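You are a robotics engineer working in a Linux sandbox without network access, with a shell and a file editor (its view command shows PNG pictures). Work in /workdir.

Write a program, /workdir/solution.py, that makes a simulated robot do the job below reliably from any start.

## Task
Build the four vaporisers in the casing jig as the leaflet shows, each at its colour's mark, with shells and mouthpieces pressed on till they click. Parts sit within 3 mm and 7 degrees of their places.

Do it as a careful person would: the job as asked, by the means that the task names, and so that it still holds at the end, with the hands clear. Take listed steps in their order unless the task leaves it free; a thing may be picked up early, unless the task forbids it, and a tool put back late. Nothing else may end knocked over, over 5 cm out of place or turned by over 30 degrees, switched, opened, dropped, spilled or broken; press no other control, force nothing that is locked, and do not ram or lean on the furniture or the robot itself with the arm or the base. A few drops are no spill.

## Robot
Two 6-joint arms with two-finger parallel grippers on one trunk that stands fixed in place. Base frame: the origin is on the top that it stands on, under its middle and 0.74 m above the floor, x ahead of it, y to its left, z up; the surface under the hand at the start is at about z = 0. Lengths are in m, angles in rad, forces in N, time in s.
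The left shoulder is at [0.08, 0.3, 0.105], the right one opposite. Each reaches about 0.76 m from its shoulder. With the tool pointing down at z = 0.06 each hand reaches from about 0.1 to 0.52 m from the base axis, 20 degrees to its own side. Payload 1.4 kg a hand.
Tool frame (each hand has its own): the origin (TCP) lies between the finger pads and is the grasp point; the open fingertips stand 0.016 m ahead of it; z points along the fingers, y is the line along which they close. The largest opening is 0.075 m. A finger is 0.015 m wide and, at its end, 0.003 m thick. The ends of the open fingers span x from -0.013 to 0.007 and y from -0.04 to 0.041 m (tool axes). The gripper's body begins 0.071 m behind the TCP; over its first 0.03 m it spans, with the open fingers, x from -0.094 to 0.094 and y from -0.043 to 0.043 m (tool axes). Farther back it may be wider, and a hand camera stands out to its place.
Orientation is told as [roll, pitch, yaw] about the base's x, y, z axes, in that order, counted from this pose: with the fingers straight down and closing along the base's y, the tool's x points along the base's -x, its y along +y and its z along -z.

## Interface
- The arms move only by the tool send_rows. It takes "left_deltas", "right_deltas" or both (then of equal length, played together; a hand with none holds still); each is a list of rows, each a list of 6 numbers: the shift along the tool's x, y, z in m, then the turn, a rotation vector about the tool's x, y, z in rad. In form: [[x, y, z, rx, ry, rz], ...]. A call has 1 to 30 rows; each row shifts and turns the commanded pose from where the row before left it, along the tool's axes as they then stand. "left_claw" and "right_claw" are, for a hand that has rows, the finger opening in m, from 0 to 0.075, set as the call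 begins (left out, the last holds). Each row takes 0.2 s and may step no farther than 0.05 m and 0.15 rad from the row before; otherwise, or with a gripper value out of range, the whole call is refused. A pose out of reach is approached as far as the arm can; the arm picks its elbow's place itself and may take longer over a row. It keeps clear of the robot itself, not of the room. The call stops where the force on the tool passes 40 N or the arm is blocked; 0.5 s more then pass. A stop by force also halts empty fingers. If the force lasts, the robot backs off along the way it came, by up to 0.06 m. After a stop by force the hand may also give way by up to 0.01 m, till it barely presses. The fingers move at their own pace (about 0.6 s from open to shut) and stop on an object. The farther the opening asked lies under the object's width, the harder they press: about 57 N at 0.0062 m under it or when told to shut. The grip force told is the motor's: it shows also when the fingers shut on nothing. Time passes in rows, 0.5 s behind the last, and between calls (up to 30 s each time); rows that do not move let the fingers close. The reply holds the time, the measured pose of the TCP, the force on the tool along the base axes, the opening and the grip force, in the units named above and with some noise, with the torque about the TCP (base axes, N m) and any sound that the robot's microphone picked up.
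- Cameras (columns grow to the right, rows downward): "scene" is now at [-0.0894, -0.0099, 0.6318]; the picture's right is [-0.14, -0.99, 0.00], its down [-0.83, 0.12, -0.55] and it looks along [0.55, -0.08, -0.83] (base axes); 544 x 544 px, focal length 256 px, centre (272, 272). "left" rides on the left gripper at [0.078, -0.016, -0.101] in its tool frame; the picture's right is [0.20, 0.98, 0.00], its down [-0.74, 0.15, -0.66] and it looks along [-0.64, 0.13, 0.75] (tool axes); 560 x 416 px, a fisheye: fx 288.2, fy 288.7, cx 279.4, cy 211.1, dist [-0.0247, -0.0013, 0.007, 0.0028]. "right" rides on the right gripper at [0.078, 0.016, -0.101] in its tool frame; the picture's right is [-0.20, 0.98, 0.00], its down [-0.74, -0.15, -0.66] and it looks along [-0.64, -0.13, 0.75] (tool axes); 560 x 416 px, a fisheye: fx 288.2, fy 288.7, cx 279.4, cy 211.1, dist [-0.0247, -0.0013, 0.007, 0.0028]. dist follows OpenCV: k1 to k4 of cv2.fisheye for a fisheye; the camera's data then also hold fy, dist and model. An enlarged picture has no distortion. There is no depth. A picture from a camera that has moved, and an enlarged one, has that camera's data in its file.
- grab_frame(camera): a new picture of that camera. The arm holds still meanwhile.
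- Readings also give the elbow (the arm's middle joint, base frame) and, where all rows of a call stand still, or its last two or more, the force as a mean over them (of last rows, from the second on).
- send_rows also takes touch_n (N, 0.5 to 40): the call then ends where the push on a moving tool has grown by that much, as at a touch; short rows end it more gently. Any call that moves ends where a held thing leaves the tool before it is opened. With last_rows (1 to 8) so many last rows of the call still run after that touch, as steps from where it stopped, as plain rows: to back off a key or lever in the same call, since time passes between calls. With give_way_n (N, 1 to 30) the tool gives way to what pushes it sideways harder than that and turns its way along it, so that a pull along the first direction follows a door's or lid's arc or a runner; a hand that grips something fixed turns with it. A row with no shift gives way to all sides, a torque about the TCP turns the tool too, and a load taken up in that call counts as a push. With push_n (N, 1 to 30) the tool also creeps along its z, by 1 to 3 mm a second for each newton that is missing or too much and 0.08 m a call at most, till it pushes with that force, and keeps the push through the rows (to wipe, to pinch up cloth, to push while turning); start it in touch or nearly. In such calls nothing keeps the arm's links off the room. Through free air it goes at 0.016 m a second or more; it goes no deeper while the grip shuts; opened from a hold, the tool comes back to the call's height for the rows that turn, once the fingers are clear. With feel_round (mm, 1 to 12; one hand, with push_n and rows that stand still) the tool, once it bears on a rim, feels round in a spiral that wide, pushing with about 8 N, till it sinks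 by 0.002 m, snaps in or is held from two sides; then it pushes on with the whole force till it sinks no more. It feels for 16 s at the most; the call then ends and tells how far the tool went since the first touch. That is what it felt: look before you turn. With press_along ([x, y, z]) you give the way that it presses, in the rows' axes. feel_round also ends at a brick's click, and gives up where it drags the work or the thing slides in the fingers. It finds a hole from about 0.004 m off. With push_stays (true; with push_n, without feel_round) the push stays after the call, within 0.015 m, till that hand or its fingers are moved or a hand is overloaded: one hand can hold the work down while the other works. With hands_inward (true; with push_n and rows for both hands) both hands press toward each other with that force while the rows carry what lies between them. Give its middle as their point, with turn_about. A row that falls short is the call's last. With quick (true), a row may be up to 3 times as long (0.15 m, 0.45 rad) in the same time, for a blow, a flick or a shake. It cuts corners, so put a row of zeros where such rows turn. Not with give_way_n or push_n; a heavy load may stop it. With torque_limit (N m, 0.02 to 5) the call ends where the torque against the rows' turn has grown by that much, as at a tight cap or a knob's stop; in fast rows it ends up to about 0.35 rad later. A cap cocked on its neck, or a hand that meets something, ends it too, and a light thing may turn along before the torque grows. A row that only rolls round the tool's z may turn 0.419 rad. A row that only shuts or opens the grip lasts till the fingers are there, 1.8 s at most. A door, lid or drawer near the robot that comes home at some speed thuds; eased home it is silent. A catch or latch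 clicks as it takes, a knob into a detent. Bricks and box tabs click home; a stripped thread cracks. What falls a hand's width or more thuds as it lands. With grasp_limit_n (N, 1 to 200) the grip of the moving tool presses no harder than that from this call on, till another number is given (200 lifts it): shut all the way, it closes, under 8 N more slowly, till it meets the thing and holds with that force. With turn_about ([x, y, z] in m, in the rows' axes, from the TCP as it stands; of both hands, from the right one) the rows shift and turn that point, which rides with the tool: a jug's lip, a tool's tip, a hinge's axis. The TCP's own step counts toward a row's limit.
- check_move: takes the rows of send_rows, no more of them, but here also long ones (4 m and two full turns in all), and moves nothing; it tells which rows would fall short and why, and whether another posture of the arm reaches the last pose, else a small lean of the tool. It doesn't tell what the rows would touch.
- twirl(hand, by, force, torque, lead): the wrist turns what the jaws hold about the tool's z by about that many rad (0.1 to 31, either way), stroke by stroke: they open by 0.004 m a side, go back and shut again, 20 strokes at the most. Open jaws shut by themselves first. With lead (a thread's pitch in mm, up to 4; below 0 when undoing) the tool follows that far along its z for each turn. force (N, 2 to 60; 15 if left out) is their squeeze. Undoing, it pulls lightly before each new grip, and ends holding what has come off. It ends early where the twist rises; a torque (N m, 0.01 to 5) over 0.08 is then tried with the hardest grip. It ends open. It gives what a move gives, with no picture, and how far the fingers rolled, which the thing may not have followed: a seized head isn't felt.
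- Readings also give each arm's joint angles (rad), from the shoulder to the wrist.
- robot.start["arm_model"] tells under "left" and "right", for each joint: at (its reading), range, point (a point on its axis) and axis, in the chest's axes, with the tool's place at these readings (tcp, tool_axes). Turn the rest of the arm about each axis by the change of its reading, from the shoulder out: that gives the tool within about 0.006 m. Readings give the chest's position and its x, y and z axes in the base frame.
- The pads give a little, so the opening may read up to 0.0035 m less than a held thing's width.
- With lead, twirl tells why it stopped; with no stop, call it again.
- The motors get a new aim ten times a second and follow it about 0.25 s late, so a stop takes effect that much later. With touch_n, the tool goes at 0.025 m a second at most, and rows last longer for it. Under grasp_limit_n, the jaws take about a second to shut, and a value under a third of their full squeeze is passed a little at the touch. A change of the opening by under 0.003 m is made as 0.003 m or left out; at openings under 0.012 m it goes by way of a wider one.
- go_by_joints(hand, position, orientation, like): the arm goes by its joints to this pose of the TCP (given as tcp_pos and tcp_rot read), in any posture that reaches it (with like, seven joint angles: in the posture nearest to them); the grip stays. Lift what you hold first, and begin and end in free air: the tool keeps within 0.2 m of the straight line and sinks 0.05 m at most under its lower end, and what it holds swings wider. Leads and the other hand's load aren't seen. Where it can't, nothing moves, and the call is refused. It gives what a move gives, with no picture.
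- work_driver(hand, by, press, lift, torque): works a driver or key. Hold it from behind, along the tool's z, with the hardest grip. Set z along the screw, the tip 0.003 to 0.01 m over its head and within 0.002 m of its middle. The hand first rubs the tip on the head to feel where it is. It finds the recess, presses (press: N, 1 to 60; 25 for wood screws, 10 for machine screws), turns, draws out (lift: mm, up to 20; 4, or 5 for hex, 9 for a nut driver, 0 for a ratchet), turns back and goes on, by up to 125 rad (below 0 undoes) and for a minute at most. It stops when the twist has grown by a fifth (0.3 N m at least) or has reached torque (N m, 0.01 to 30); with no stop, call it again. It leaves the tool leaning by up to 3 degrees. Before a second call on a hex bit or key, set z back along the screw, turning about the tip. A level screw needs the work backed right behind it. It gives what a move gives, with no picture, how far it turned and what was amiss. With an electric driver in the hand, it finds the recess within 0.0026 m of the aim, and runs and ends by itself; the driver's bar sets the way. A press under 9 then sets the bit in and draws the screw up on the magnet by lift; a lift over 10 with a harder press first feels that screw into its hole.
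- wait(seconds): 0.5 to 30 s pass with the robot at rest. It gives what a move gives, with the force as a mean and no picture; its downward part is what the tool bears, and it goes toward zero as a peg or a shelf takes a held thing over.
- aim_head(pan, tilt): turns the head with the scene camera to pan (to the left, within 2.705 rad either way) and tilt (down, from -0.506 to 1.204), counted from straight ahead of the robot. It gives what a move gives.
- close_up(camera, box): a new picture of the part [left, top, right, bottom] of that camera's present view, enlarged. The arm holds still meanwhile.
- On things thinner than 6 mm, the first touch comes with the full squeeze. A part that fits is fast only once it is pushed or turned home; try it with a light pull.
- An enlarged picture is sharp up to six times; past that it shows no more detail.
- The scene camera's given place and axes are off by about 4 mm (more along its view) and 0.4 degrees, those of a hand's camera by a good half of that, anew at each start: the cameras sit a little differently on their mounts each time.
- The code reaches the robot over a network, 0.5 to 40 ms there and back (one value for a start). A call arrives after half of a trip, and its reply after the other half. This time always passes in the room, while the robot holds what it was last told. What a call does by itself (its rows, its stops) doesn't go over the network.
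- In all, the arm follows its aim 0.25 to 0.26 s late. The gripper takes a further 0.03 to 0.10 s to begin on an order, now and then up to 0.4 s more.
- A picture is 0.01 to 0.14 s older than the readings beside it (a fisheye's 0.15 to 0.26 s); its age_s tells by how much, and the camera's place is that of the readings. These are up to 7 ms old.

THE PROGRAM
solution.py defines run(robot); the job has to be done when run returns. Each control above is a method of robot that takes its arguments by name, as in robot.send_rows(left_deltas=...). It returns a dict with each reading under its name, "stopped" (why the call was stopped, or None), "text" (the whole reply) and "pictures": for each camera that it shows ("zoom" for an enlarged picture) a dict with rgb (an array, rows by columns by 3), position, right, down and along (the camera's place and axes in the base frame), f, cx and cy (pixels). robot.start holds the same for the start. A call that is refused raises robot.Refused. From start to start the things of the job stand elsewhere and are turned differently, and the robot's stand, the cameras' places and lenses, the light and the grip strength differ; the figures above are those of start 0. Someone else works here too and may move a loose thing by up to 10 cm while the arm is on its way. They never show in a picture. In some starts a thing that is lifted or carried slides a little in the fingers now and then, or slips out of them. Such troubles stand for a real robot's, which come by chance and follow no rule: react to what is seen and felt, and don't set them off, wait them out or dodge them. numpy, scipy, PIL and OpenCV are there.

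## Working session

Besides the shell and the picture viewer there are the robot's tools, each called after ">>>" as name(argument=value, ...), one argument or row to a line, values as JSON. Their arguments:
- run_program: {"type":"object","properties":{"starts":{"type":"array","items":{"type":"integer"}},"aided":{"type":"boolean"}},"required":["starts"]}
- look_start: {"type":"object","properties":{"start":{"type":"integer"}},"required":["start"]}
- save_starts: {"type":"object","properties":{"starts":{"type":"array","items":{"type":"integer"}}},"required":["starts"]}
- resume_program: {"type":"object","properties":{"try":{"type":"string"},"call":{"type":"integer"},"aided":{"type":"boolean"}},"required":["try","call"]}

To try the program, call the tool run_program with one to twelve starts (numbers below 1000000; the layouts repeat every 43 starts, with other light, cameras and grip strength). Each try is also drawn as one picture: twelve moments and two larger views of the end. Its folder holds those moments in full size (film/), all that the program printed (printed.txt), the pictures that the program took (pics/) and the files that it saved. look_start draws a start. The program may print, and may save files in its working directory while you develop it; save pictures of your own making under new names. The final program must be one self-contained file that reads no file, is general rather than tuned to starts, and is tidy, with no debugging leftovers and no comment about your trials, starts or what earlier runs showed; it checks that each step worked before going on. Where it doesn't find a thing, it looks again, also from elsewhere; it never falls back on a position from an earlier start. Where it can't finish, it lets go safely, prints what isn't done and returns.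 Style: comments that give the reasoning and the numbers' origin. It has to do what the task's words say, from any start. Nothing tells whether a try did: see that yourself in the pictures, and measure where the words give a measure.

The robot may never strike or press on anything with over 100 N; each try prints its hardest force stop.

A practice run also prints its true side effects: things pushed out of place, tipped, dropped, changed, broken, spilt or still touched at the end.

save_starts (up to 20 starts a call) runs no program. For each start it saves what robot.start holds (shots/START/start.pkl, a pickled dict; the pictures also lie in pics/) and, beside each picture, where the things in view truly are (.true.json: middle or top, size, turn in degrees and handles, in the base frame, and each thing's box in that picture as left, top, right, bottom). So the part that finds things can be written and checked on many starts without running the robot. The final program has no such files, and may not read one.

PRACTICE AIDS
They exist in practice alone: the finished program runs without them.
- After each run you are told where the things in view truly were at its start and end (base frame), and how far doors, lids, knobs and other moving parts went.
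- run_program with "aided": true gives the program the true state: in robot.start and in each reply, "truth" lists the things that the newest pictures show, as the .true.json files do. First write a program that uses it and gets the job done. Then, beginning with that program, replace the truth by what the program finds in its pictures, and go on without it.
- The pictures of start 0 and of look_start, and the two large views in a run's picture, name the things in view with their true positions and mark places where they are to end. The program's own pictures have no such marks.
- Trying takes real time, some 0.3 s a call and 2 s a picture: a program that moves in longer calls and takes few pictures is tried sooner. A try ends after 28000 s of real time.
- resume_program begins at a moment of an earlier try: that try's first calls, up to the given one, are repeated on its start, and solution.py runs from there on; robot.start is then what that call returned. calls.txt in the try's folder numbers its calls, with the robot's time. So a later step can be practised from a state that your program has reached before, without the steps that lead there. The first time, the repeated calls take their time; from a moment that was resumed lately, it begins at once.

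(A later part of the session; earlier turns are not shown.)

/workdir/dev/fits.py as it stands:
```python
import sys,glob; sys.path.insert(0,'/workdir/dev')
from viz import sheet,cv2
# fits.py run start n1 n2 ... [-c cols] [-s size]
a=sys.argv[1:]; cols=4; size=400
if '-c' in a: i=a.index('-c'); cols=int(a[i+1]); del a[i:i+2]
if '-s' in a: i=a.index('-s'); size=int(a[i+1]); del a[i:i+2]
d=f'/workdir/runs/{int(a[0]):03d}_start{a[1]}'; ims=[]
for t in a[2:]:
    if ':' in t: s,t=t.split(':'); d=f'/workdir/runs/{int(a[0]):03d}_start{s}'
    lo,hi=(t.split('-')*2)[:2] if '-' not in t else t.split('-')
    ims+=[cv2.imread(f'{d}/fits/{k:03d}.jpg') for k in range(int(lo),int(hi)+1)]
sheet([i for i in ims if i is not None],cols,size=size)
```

```bash
cd /workdir; awk '/FORCED DROP/{n++} n>=1' runs/038_start239/dev.txt | grep -vE "rack|leaflet|lid|jig |sink|in hand|base " | cut -c1-200 | head -190
```

```text
 706 1261 FORCED DROP [ 0.3  -0.32  0.11]
 706 1261 TROUBLE the top seal was dropped on purpose
 715 1279    #105 built sup 0.99 n 304 sup 0.38 n 142
 715 1279    built (-1.0 -2.4 -1.8)mm (0.2 0.1 -0.2)deg mark 0.00 []
 715 1280    #106 on its way sup 0.52 n 188
 715 1280    at (-0.2 -1.0 6.3)mm (32.4 2.2 8.3)deg
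 715 1280    #107 built sup 0.99 n 304 sup 0.82 n 303
 715 1280    built (-0.3 0.3 -1.2)mm (-0.8 0.0 -0.2)deg mark 0.00 []
 722 1288    #108 built sup 1.00 n 294 sup 0.00 n 173
 722 1288    built (-0.5 1.3 0.4)mm (-0.1 0.0 -0.2)deg mark 0.00 []
 722 1291    #109 on its way sup 0.00 n 190
 722 1291    at (-0.6 0.6 5.8)mm (-0.0 4.2 0.6)deg
 722 1291    #110 built sup 1.00 n 294 sup 0.83 n 258
 722 1291    built (0.3 -0.0 -0.9)mm (-0.1 -0.4 -0.5)deg mark 0.00 []
 722 1292    #111 scene; missing ['top seal']
 726 1309    #112 scene; missing ['top seal']
 733 1320    #113 scene; missing ['top seal']
 737 1327    #114 scene; missing ['top seal']
 742 1337    #115 scene; missing ['top seal']
 750 1346    #116 scene; missing ['top seal']
 754 1351    #117 scene; missing ['top seal']
 758 1355    #118 scene; missing ['top seal']
 761 1364    #119 scene; missing ['top seal']
 766 1369    #120 scene; missing ['top seal']
 773 1377    #121 scene; missing ['top seal']
 773 1377    CK 625 stock 299 MB
 773 1380 MOVE top seal right cost 1.8 width 10 height 10 lean 6 final
 777 1385    #122 top seal sup 0.89 n 193
 777 1385    sharp 0.83 surprise 1.0 (-1.7 0.2 0.3)mm (-0.3 0.6 0.7)deg
 780 1388    closing (-0.0 0.3 0.2)mm (-0.0 -0.0 -0.0)deg [ 0.   0.8 -0.6]
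 782 1389    width 6.1 of 9.6 24.0 [-0.17  0.46 -0.07]
 784 1393    #123 held sup 0.90 n 133
 784 1394    carry 11 rows, top 178
 787 1398    CK 636 hover top seal 299 MB
 787 1400    still 0.73 0.54 34 moved 0.74 0.55 35 (-0.1 0.0 -0.4)mm (0.1 -0.9 -0.6)deg
 787 1400    #124 aim sup 0.99 n 253 sup 0.73 n 134 sup 0.87 n 234
 789 1406    still 0.72 0.55 35 moved 0.73 0.53 34 (-0.1 0.1 -0.8)mm (0.2 -0.8 -0.6)deg
 789 1406    #125 aim sup 0.98 n 246 sup 0.72 n 137 sup 0.89 n 238
 790 1410    peck 0 (3.9 1.1 11.4)mm (0.7 -0.7 -0.0)deg [-1.3  0.1 15.2]
 792 1414    lowered True lip 9.7 (2.5 1.4 10.7)mm (0.5 -0.7 0.2)deg [-1.4  0.4 19.6]
 793 1421    still 0.44 0.30 10 moved 0.58 0.38 19 (0.1 1.5 -6.3)mm (2.3 -2.0 -1.4)deg
 793 1421    #126 aim sup 0.96 n 246 sup 0.44 n 133 sup 0.58 n 238
 795 1424    peck 1 (0.0 0.5 12.6)mm (-0.2 0.3 -0.1)deg [ 0.9  0.9 10.1]
 796 1427    ! stopped in row 3 (right hand): the force on the tool passed its limit at 40 N (the readings are from after the stop); the commanded pose is now the measured one
 796 1427    lowered True lip 9.7 (3.1 3.7 12.7)mm (0.1 -0.8 0.0)deg [-1.  -0.1  4. ]
 798 1435    still 0.44 0.31 11 moved 0.72 0.55 31 (0.8 3.8 -1.2)mm (-6.5 0.8 -0.9)deg
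 798 1435    #127 aim sup 0.96 n 241 sup 0.44 n 137 sup 0.39 n 247
 802 1444    peck 2 (0.0 -0.5 12.0)mm (-0.1 -0.3 0.2)deg [-1.   0.   6.7]
 803 1446    lowered True lip 9.7 (-2.7 -3.7 8.4)mm (-0.4 0.3 0.0)deg [-0.3  0.8  4.8]
 807 1455    peck 3 (1.6 -0.5 11.7)mm (-0.2 -0.2 -0.3)deg [-1.2 -0.5 -1.1]
 810 1462    lowered True lip 9.7 (2.5 -1.5 6.9)mm (-0.3 -0.5 -0.2)deg [-0.4 -0.3  4.3]
 812 1471    still 0.54 0.37 17 moved 0.88 0.68 46 (0.4 2.7 -2.5)mm (-4.7 0.0 -0.9)deg
 812 1471    #128 aim sup 0.98 n 252 sup 0.88 n 132 sup 0.82 n 269
 815 1475    peck 4 (0.4 -0.4 11.8)mm (0.4 -0.3 -0.0)deg [ 0.7 -0.3  3.5]
 816 1478    lowered True lip 9.7 (1.8 -0.7 9.9)mm (0.5 -0.6 0.2)deg [ 0.6 -0.2  6.9]
 820 1488    peck 5 (0.1 0.7 11.8)mm (0.2 -0.2 -0.3)deg [-1.5  0.4  2. ]
 821 1490    lowered True lip 9.7 (-0.2 0.6 10.4)mm (0.2 -0.2 -0.3)deg [-1.   0.3  5.4]
 823 1497    #129 aim sup 0.97 n 222 sup 0.87 n 131 sup 0.83 n 264
 826 1504    peck 6 (-2.4 0.3 11.8)mm (-0.0 -0.3 0.1)deg [0.6 0.3 6.4]
 827 1509    lowered True lip 9.7 (-1.4 0.3 10.3)mm (-0.0 -0.5 0.1)deg [-0.5 -1.4 11.9]
 832 1524    peck 7 (1.8 -0.3 11.9)mm (-0.1 0.1 0.2)deg [ 1.1 -0.9  6.7]
 833 1528    lowered True lip 9.7 (2.5 -1.0 12.6)mm (-0.8 -0.4 -0.3)deg [-2.2 -4.2 22.8]
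 836 1536    #130 aim sup 0.94 n 220 sup 0.85 n 135 sup 0.87 n 264
 838 1543    peck 8 (-1.3 -0.5 11.9)mm (0.2 -0.2 0.0)deg [-0.2 -0.5  6.3]
 839 1546    lowered True lip 9.7 (-1.3 -0.6 10.7)mm (0.3 -0.4 0.0)deg [ 0.8 -1.   9.3]
 844 1558    peck 9 (2.1 1.2 11.8)mm (-0.0 0.1 -0.1)deg [ 1.4 -1.4  6. ]
 845 1560    lowered True lip 9.7 (2.0 1.0 10.4)mm (-0.2 0.1 -0.2)deg [ 0.8 -1.  11.4]
 847 1566    #131 aim sup 0.97 n 227 sup 0.90 n 132 sup 0.87 n 265
 848 1570    peck 10 (-1.1 1.6 12.3)mm (-0.1 -0.1 0.1)deg [0.3 0.  5.2]
 850 1573    lowered True lip 9.7 (-0.2 1.1 10.5)mm (-0.3 -0.4 0.1)deg [-0.5 -1.4  9.6]
 854 1584    peck 11 (0.0 -1.3 12.0)mm (0.1 -0.1 0.1)deg [-0.2 -0.2  5.6]
 856 1587    lowered True lip 9.7 (1.1 -2.6 9.9)mm (-0.5 -0.4 0.1)deg [ 0.5 -1.6 12.6]
 858 1594 TROUBLE the top seal does not go home
 858 1596 REPLAN top seal right cost 3.3 width 10 height 10 lean 2 via tilt 0 at [ 175. -455.]
 858 1599    carry 10 rows, top 208
 863 1603    #132 held sup 0.97 n 133
 863 1603    CK 723 over place top seal 299 MB
 870 1612    #133 top seal sup 0.92 n 194
 870 1612    sharp 0.88 surprise 0.8 (-0.6 1.0 0.4)mm (-0.2 0.5 0.6)deg
 881 1629    #134 built sup 0.97 n 415 sup 0.77 n 164
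 881 1629    built (-0.2 0.6 0.2)mm (0.1 -0.4 1.3)deg mark 0.00 []
 881 1629    #135 scene; missing []
 881 1629    CK 744 stock 299 MB
 881 1633 MOVE top seal right cost 1.9 width 16 height 10 lean 6 final
 892 1642    #136 top seal sup 0.92 n 182
 892 1642    sharp 0.85 surprise 1.1 (-0.2 0.1 0.5)mm (-0.1 -0.6 -0.1)deg
 896 1645    closing (-1.0 0.4 0.2)mm (-0.2 0.3 0.0)deg [ 0.  -1.4  0.4]
 897 1646    width 13.0 of 16.0 17.7 [-0.27 -0.18  0.46]
 899 1650    #137 held sup 0.92 n 136
 899 1651    carry 8 rows, top 187
 902 1654    CK 758 hover top seal 299 MB
 902 1656    still 0.71 0.57 35 moved 0.71 0.57 35 (0.0 0.0 -0.4)mm (0.0 0.1 0.1)deg
 902 1656    #138 aim sup 0.98 n 416 sup 0.71 n 135 sup 0.96 n 257
 903 1661    still 0.76 0.66 44 moved 0.77 0.66 44 (0.0 0.0 -0.4)mm (0.2 0.1 0.0)deg
 903 1661    #139 aim sup 0.98 n 414 sup 0.76 n 136 sup 0.96 n 267
 905 1663    peck 0 (0.2 -0.0 12.0)mm (0.2 0.2 -0.1)deg [ 0.2  0.3 -0.1]
 909 1673    lowered True lip 9.7 (0.3 0.4 2.0)mm (0.4 0.2 -0.2)deg [ 1.5 -0.5  4.6]
 913 1679    #140 built sup 0.97 n 421 sup 0.81 n 138
 913 1679    built (0.6 0.5 0.7)mm (0.4 -0.1 1.9)deg mark 0.00 []
 913 1679    CK 771 built top seal 299 MB
 913 1684 MOVE top seal right cost 2.1 width 16 height 10 lean 6 final
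 920 1691    #141 top seal sup 0.93 n 182
 920 1691    sharp 0.87 surprise 1.1 (-0.8 1.2 0.3)mm (0.6 0.7 0.1)deg
 922 1692    closing (-0.5 -0.2 -0.6)mm (-0.2 -0.2 0.2)deg [0.  0.3 0.1]
 923 1694    width 12.6 of 16.0 15.5 [ 0.03 -0.17  0.46]
 925 1698    #142 held sup 0.93 n 136
 925 1700    carry 14 rows, top 173
 930 1705 FORCED DROP [ 0.3  -0.44  0.11]
 930 1705 TROUBLE the top seal was dropped on purpose
 940 1722    #143 built sup 0.99 n 407 sup 0.64 n 173
 940 1722    built (0.6 -0.4 0.5)mm (0.7 -0.5 0.1)deg mark 0.00 []
 940 1723    #144 scene; missing []
 940 1723    CK 795 stock 299 MB
 940 1737 MOVE top seal right cost 2.5 width 10 height 10 lean 6 final
 948 1744    #145 top seal sup 0.90 n 194
 948 1744    sharp 0.85 surprise 0.7 (0.8 -0.5 0.4)mm (-0.1 0.4 -0.1)deg
 951 1746    closing (0.5 1.0 2.1)mm (-0.2 -0.1 0.3)deg [-0.4 -0.9  0. ]
 953 1749    width 6.5 of 9.6 13.3 [-0.19 -0.01 -0.07]
 955 1752    #146 held sup 0.97 n 142
 955 1753    carry 11 rows, top 158
 958 1758    CK 807 hover top seal 299 MB
 958 1760    #147 aim sup 1.00 n 240 sup 0.87 n 141 sup 0.85 n 266
 960 1766    #148 aim sup 1.00 n 246 sup 0.93 n 141 sup 0.84 n 268
 961 1768    peck 0 (-0.2 0.3 11.8)mm (-0.0 0.1 -0.1)deg [-0.8  0.6 -0.9]
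 967 1778    lowered True lip 9.7 (-0.3 -0.2 1.3)mm (-0.3 0.1 -0.2)deg [ 1.6 -0.4  6. ]
 970 1785    #149 built sup 0.99 n 222 sup 0.77 n 137
 970 1785    built (0.7 0.1 0.7)mm (0.1 -0.3 -2.8)deg mark 0.00 []
 970 1785    CK 821 built top seal 299 MB
 975 1795    #150 scene; missing []
 975 1795    CK 831 stock 299 MB
 975 1825 MOVE purple mouthpiece right cost 3.7 width 38 height 9 lean 60 via tilt 24 at [ 154. -504.]
 989 1835    #151 purple mouthpiece sup 0.91 n 215
 989 1835    sharp 0.75 surprise 1.0 (1.2 -1.9 -0.5)mm (-0.3 0.8 -0.2)deg
 993 1838    closing (0.4 0.8 -0.4)mm (-0.1 -0.0 -0.0)deg [-0.5  0.4 -0.2]
 994 1839    width 36.7 of 38.0 52.6 [ 0.08 -0.11 -0.14]
 996 1843    #152 held sup 0.88 n 192
 996 1844    carry 16 rows, top 147
1000 1850    #153 held sup 0.88 n 193
1000 1850    CK 844 over place purple mouthpiece 299 MB
1010 1862    #154 purple mouthpiece sup 0.88 n 213
1010 1862    sharp 0.74 surprise 1.7 (2.6 0.4 -0.9)mm (-0.3 0.6 -0.6)deg
1010 1877 MOVE purple mouthpiece right cost 0.4 width 10 height 27 lean 12 final
1019 1887    #155 purple mouthpiece sup 0.89 n 227
1019 1887    sharp 0.76 surprise 1.2 (0.4 -0.6 -0.8)mm (0.3 -0.3 -0.2)deg
1023 1890    closing (0.6 -0.2 0.5)mm (0.1 0.1 0.3)deg [ 0.9 -1.2  0.6]
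1024 1891    width 9.4 of 10.4 52.0 [ 0.3  -0.83  0.35]
1025 1895    #156 held sup 0.93 n 183
1025 1896    carry 8 rows, top 196
1028 1899    CK 866 hover purple mouthpiece 299 MB
1028 1902    #157 aim sup 1.00 n 227 sup 0.90 n 183 sup 0.89 n 249
1030 1907    #158 aim sup 0.99 n 255 sup 0.91 n 183 sup 0.80 n 188
1033 1911    peck 0 (1.8 -0.7 6.7)mm (0.3 0.0 0.1)deg [-0.4 -0.2 -0.7]
1038 1918    lowered True lip 5.0 (0.6 -1.0 -0.8)mm (0.2 0.3 0.2)deg [-0.1 -0.2  8. ]
1039 1919       press (0.6 0.2 -1.1)mm (0.0 0.0 0.0)deg [-0.3 -0.7  9.9] []
1040 1921       press (0.3 -0.0 -1.8)mm (0.0 0.0 0.0)deg [-0.1 -0.2 13.1] []
1041 1923    ! heard: snap
1041 1923       press (0.4 0.4 -3.2)mm (0.0 0.0 0.0)deg [-0.6  0.6 16.2] ['snap']
1045 1928    #159 built sup 1.00 n 244 sup 0.90 n 215
1045 1928    built (0.5 0.1 -1.2)mm (-0.1 0.1 -0.7)deg mark 0.00 []
1045 1928    CK 885 built purple mouthpiece 299 MB
1045 1931 MOVE blue mouthpiece right cost 3.9 width 38 height 9 lean 60 via tilt 24 at [ 154. -504.]
1052 1937    #160 blue mouthpiece sup 0.95 n 216
1052 1937    sharp 0.77 surprise 0.8 (1.2 -0.6 -1.3)mm (-0.4 -0.6 -0.1)deg
1056 1941    closing (-0.3 -0.3 -0.5)mm (0.1 0.1 0.3)deg [-0.2 -0.5 -0.7]
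1057 1942    width 36.7 of 38.0 52.2 [-0.15  0.15 -0.21]
1059 1945    #161 held sup 0.87 n 191
1059 1946    carry 23 rows, top 114
1064 1953    #162 held sup 0.91 n 190
1064 1953    CK 898 over place blue mouthpiece 299 MB
1073 1962    #163 blue mouthpiece sup 0.93 n 209
1073 1962    sharp 0.86 surprise 1.3 (0.5 -1.2 -0.8)mm (-0.5 0.6 -0.4)deg
1073 1974 MOVE blue mouthpiece right cost 0.5 width 10 height 27 lean 12 final
1080 1981    #164 blue mouthpiece sup 0.91 n 227
1080 1981    sharp 0.77 surprise 1.2 (0.1 -0.9 -0.4)mm (0.3 -0.3 -0.2)deg
1083 1984    closing (-0.4 0.3 -0.4)mm (0.1 -0.0 -0.1)deg [ 0.5  1.1 -0.7]
1084 1985    width 9.4 of 10.4 52.1 [ 0.   -0.06 -0.23]
1085 1988    #165 held sup 0.94 n 182
1085 1991    carry 9 rows, top 182
1089 1993    CK 918 hover blue mouthpiece 299 MB
1089 1996    #166 aim sup 0.99 n 331 sup 0.90 n 183 sup 0.85 n 240
1090 2000    #167 aim sup 0.99 n 310 sup 0.86 n 183 sup 0.77 n 224
1092 2002    peck 0 (-0.4 -0.3 7.1)mm (-0.0 0.1 0.1)deg [ 0.8 -0.7  1.1]
1097 2009    lowered True lip 5.0 (-0.8 -0.2 -0.6)mm (-0.0 0.2 0.2)deg [ 0.5 -0.2  6.4]
1098 2011       press (-0.1 -0.7 -1.1)mm (0.0 0.0 0.0)deg [-0.6 -0.2  9. ] []
1099 2012       press (-0.2 -1.0 -1.6)mm (0.0 0.0 0.0)deg [ 1.2 -1.  15. ] []
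1100 2014       press (-0.3 -0.8 -2.1)mm (0.0 0.0 0.0)deg [-0.3 -0.1 17.3] []
1102 2015    ! heard: snap
1102 2015       press (-0.2 -0.7 -3.0)mm (0.0 0.0 0.0)deg [ 0.1 -0.4 20.1] ['snap']
1105 2022    #168 built sup 1.00 n 337 sup 0.83 n 221
1105 2022    built (0.7 0.3 -1.0)mm (0.1 -0.2 -0.8)deg mark 0.00 []
```

```bash
cd /workdir; python3 dev/fits.py 038 216 129 133 147 150 239:105 106 109 124 222:1 -c 4 -s 480; awk '/FORCED DROP/{n++} n>=1' runs/038_start222/dev.txt | grep -vE "rack|leaflet|lid|jig |sink|in hand|base " | cut -c1-150 | head -75; grep -nE "MOVE|TROUBLE|REPLAN|\? " runs/038_start239/dev.txt | tail -14 | cut -c1-200
```

```text
 876 1569 FORCED DROP [0.32 0.17 0.11]
 876 1569 TROUBLE the top seal was dropped on purpose
 885 1586    #123 built sup 0.97 n 372 sup 0.00 n 154
 885 1586    built (-2.7 -1.5 0.1)mm (-0.0 -0.3 0.4)deg mark 0.00 []
 885 1588    #124 on its way sup 0.00 n 158
 885 1588    at (-2.2 -1.8 1.8)mm (-0.8 -4.2 3.4)deg
 885 1588    #125 built sup 0.97 n 372 sup 0.80 n 293
 885 1588    built (-0.6 -0.0 -1.5)mm (-0.6 -0.4 -0.7)deg mark 0.00 []
 888 1592    #126 built sup 0.98 n 372 sup 0.00 n 174
 888 1592    built (-2.2 -2.2 0.0)mm (0.2 0.0 -1.5)deg mark 0.00 []
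 888 1594    #127 on its way sup 0.00 n 193
 888 1594    at (-1.1 0.1 5.7)mm (1.6 -1.2 -3.1)deg
 888 1594    #128 built sup 0.98 n 372 sup 0.78 n 293
 888 1594    built (-0.5 -0.2 -1.4)mm (-0.6 -0.2 -0.9)deg mark 0.00 []
 888 1597    #129 scene; missing ['top seal']
 895 1611    #130 scene; missing ['top seal']
 906 1624    #131 scene; missing ['top seal']
 913 1632    #132 scene; missing ['top seal']
 917 1641    #133 scene; missing ['top seal']
 924 1653    #134 scene; missing ['top seal']
 930 1660    #135 scene; missing ['top seal']
 936 1670    #136 scene; missing ['top seal']
 943 1683    #137 scene; missing ['top seal']
 950 1690    #138 scene; missing ['top seal']
 953 1694    #139 scene; missing ['top seal']
 953 1694    CK 727 stock 310 MB
 953 1732 MOVE top seal left cost 1.9 width 10 height 10 lean 6 final
 974 1749    #140 top seal sup 0.92 n 194
 974 1749    sharp 0.89 surprise 0.8 (0.6 -0.5 0.5)mm (0.1 0.0 -0.9)deg
 977 1752    closing (-0.2 0.5 0.7)mm (-0.1 0.0 -0.1)deg [ 0.4  0.9 -0.8]
 979 1754    width 7.6 of 9.6 6.5 [0.14 0.36 0.05]
 981 1759    #141 held sup 0.95 n 141
 981 1762    carry 17 rows, top 253
 986 1767    CK 741 hover top seal 310 MB
 986 1769    #142 aim sup 0.96 n 323 sup 0.83 n 135 sup 0.91 n 241
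 987 1776    still 0.62 0.49 27 moved 0.74 0.55 33 (-0.1 1.3 0.7)mm (-9.3 -0.3 -0.7)deg
 987 1776    #143 aim sup 0.97 n 294 sup 0.62 n 130 sup 0.60 n 226
 988 1779    peck 0 (-0.2 0.4 11.9)mm (0.1 0.2 0.0)deg [ 0.7 -0.9  1.9]
 990 1783    lowered True lip 9.7 (-1.0 -1.0 7.9)mm (-0.1 0.3 0.1)deg [0.2 0.6 4.5]
 993 1791    still 0.49 0.35 15 moved 0.54 0.39 20 (0.3 -0.6 -0.6)mm (0.5 1.1 0.7)deg
 993 1791    #144 aim sup 0.99 n 295 sup 0.49 n 141 sup 0.96 n 240
 994 1793    peck 1 (0.3 -0.5 12.1)mm (-0.4 -0.0 -0.2)deg [-0.1  0.2 -0.1]
 997 1798    lowered True lip 9.7 (-2.1 -1.7 7.2)mm (-0.4 0.6 -0.2)deg [ 1.  -0.3  4. ]
1000 1804    still 0.57 0.38 17 moved 0.63 0.44 22 (-0.1 1.4 1.1)mm (-10.6 -0.4 -0.8)deg
1000 1805    #145 aim sup 0.99 n 297 sup 0.57 n 129 sup 0.96 n 238
1002 1807    peck 2 (0.9 -0.1 11.7)mm (0.1 -0.1 0.1)deg [0.3 0.  0.3]
1004 1810    lowered True lip 9.7 (-0.3 -1.2 8.7)mm (0.2 0.2 0.1)deg [1.2 0.5 4.2]
1007 1814    peck 3 (-0.8 -0.3 11.9)mm (-0.3 -0.0 0.2)deg [ 1.3 -1.1 -0.1]
1009 1818    lowered True lip 9.7 (-2.2 -1.3 8.4)mm (-0.3 0.3 0.1)deg [0.8 0.3 4.1]
1011 1823    still 0.51 0.34 14 moved 0.53 0.38 18 (0.5 -1.4 -1.8)mm (3.8 1.5 1.0)deg
1011 1823    #146 aim sup 0.99 n 299 sup 0.51 n 140 sup 0.96 n 239
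1015 1828    peck 4 (-0.7 1.4 11.4)mm (-0.0 0.0 -0.0)deg [ 0.9 -0.7  1.6]
1018 1833    lowered True lip 9.7 (-2.2 -0.4 7.5)mm (-0.1 0.3 -0.2)deg [1.5 0.6 4.9]
1023 1841    peck 5 (0.2 -0.1 12.3)mm (0.1 0.3 -0.1)deg [-1.   0.7 -1.2]
1028 1848    lowered True lip 9.7 (-3.7 -1.4 4.4)mm (-0.0 1.2 0.0)deg [0.5 0.3 5.2]
1031 1856    #147 built sup 0.99 n 311 sup 0.60 n 142
1031 1856    built (0.8 -0.5 0.6)mm (0.0 -0.5 2.4)deg mark 0.00 []
1031 1856    CK 793 built top seal 310 MB
1031 1868 MOVE top seal right cost 2.2 width 10 height 10 lean 18 final
1042 1877    #148 top seal sup 0.92 n 185
1042 1877    sharp 0.87 surprise 1.2 (-2.0 -0.7 -0.2)mm (-0.6 -0.3 0.1)deg
1044 1879    closing (-0.3 -0.3 -0.7)mm (-0.1 -0.1 0.1)deg [ 2.1  1.6 -0.2]
1045 1880    width 5.9 of 9.6 24.5 [0.25 0.05 0.14]
1047 1884    #149 held sup 0.92 n 127
1047 1886    carry 14 rows, top 199
1051 1891    CK 805 hover top seal 310 MB
1051 1894    #150 aim sup 0.99 n 297 sup 0.89 n 125 sup 0.69 n 246
1053 1898    #151 aim sup 0.99 n 292 sup 0.87 n 127 sup 0.85 n 248
1056 1902    peck 0 (0.2 -0.4 12.7)mm (-0.0 -0.0 -0.1)deg [-1.2 -1.9 -1.1]
1060 1907    lowered False lip 9.7 (-0.4 0.5 5.2)mm (0.2 0.3 -0.1)deg [-0.4  1.5  0.4]
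1063 1913    #152 built sup 0.99 n 325 sup 0.71 n 148
1063 1913    built (-0.8 0.9 1.2)mm (0.3 0.3 -2.0)deg mark 0.00 []
1063 1913    CK 820 built top seal 310 MB
1063 1914 MOVE top seal right cost 1.8 width 10 height 10 lean 18 final
1067 1920    #153 top seal sup 0.93 n 185
809: 975 1825 MOVE purple mouthpiece right cost 3.7 width 38 height 9 lean 60 via tilt 24 at [ 154. -504.]
827:1010 1877 MOVE purple mouthpiece right cost 0.4 width 10 height 27 lean 12 final
859:1045 1931 MOVE blue mouthpiece right cost 3.9 width 38 height 9 lean 60 via tilt 24 at [ 154. -504.]
876:1073 1974 MOVE blue mouthpiece right cost 0.5 width 10 height 27 lean 12 final
909:1105 2029 MOVE red mouthpiece right cost 7.1 width 38 height 9 lean 72 via tilt 111 at [ 175. -500.]
925:1127 2058 MOVE red mouthpiece right cost 4.3 width 38 height 9 lean 72 via tilt 24 at [ 153. -500.]
941:1155 2092 MOVE red mouthpiece right cost 1.0 width 10 height 27 lean 12 final
972:1184 2130 TROUBLE no mouthpiece that is still needed can be gripped
982:1195 2145 TROUBLE no mouthpiece that is still needed can be gripped
992:1205 2159 TROUBLE no mouthpiece that is still needed can be gripped
1002:1215 2180 MOVE yellow mouthpiece right cost 13.5 width 38 height 9 lean 114 via tilt 111 at [ 377. -228.]
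1020:1242 2213 MOVE yellow mouthpiece left cost 4.4 width 38 height 9 lean 60 via tilt 24 at [ 288. -140.]
1038:1274 2247 MOVE yellow mouthpiece right cost 0.7 width 10 height 27 lean 12 final
1045:1284 2259 MOVE yellow mouthpiece right cost 0.7 width 10 height 27 lean 12 final
```

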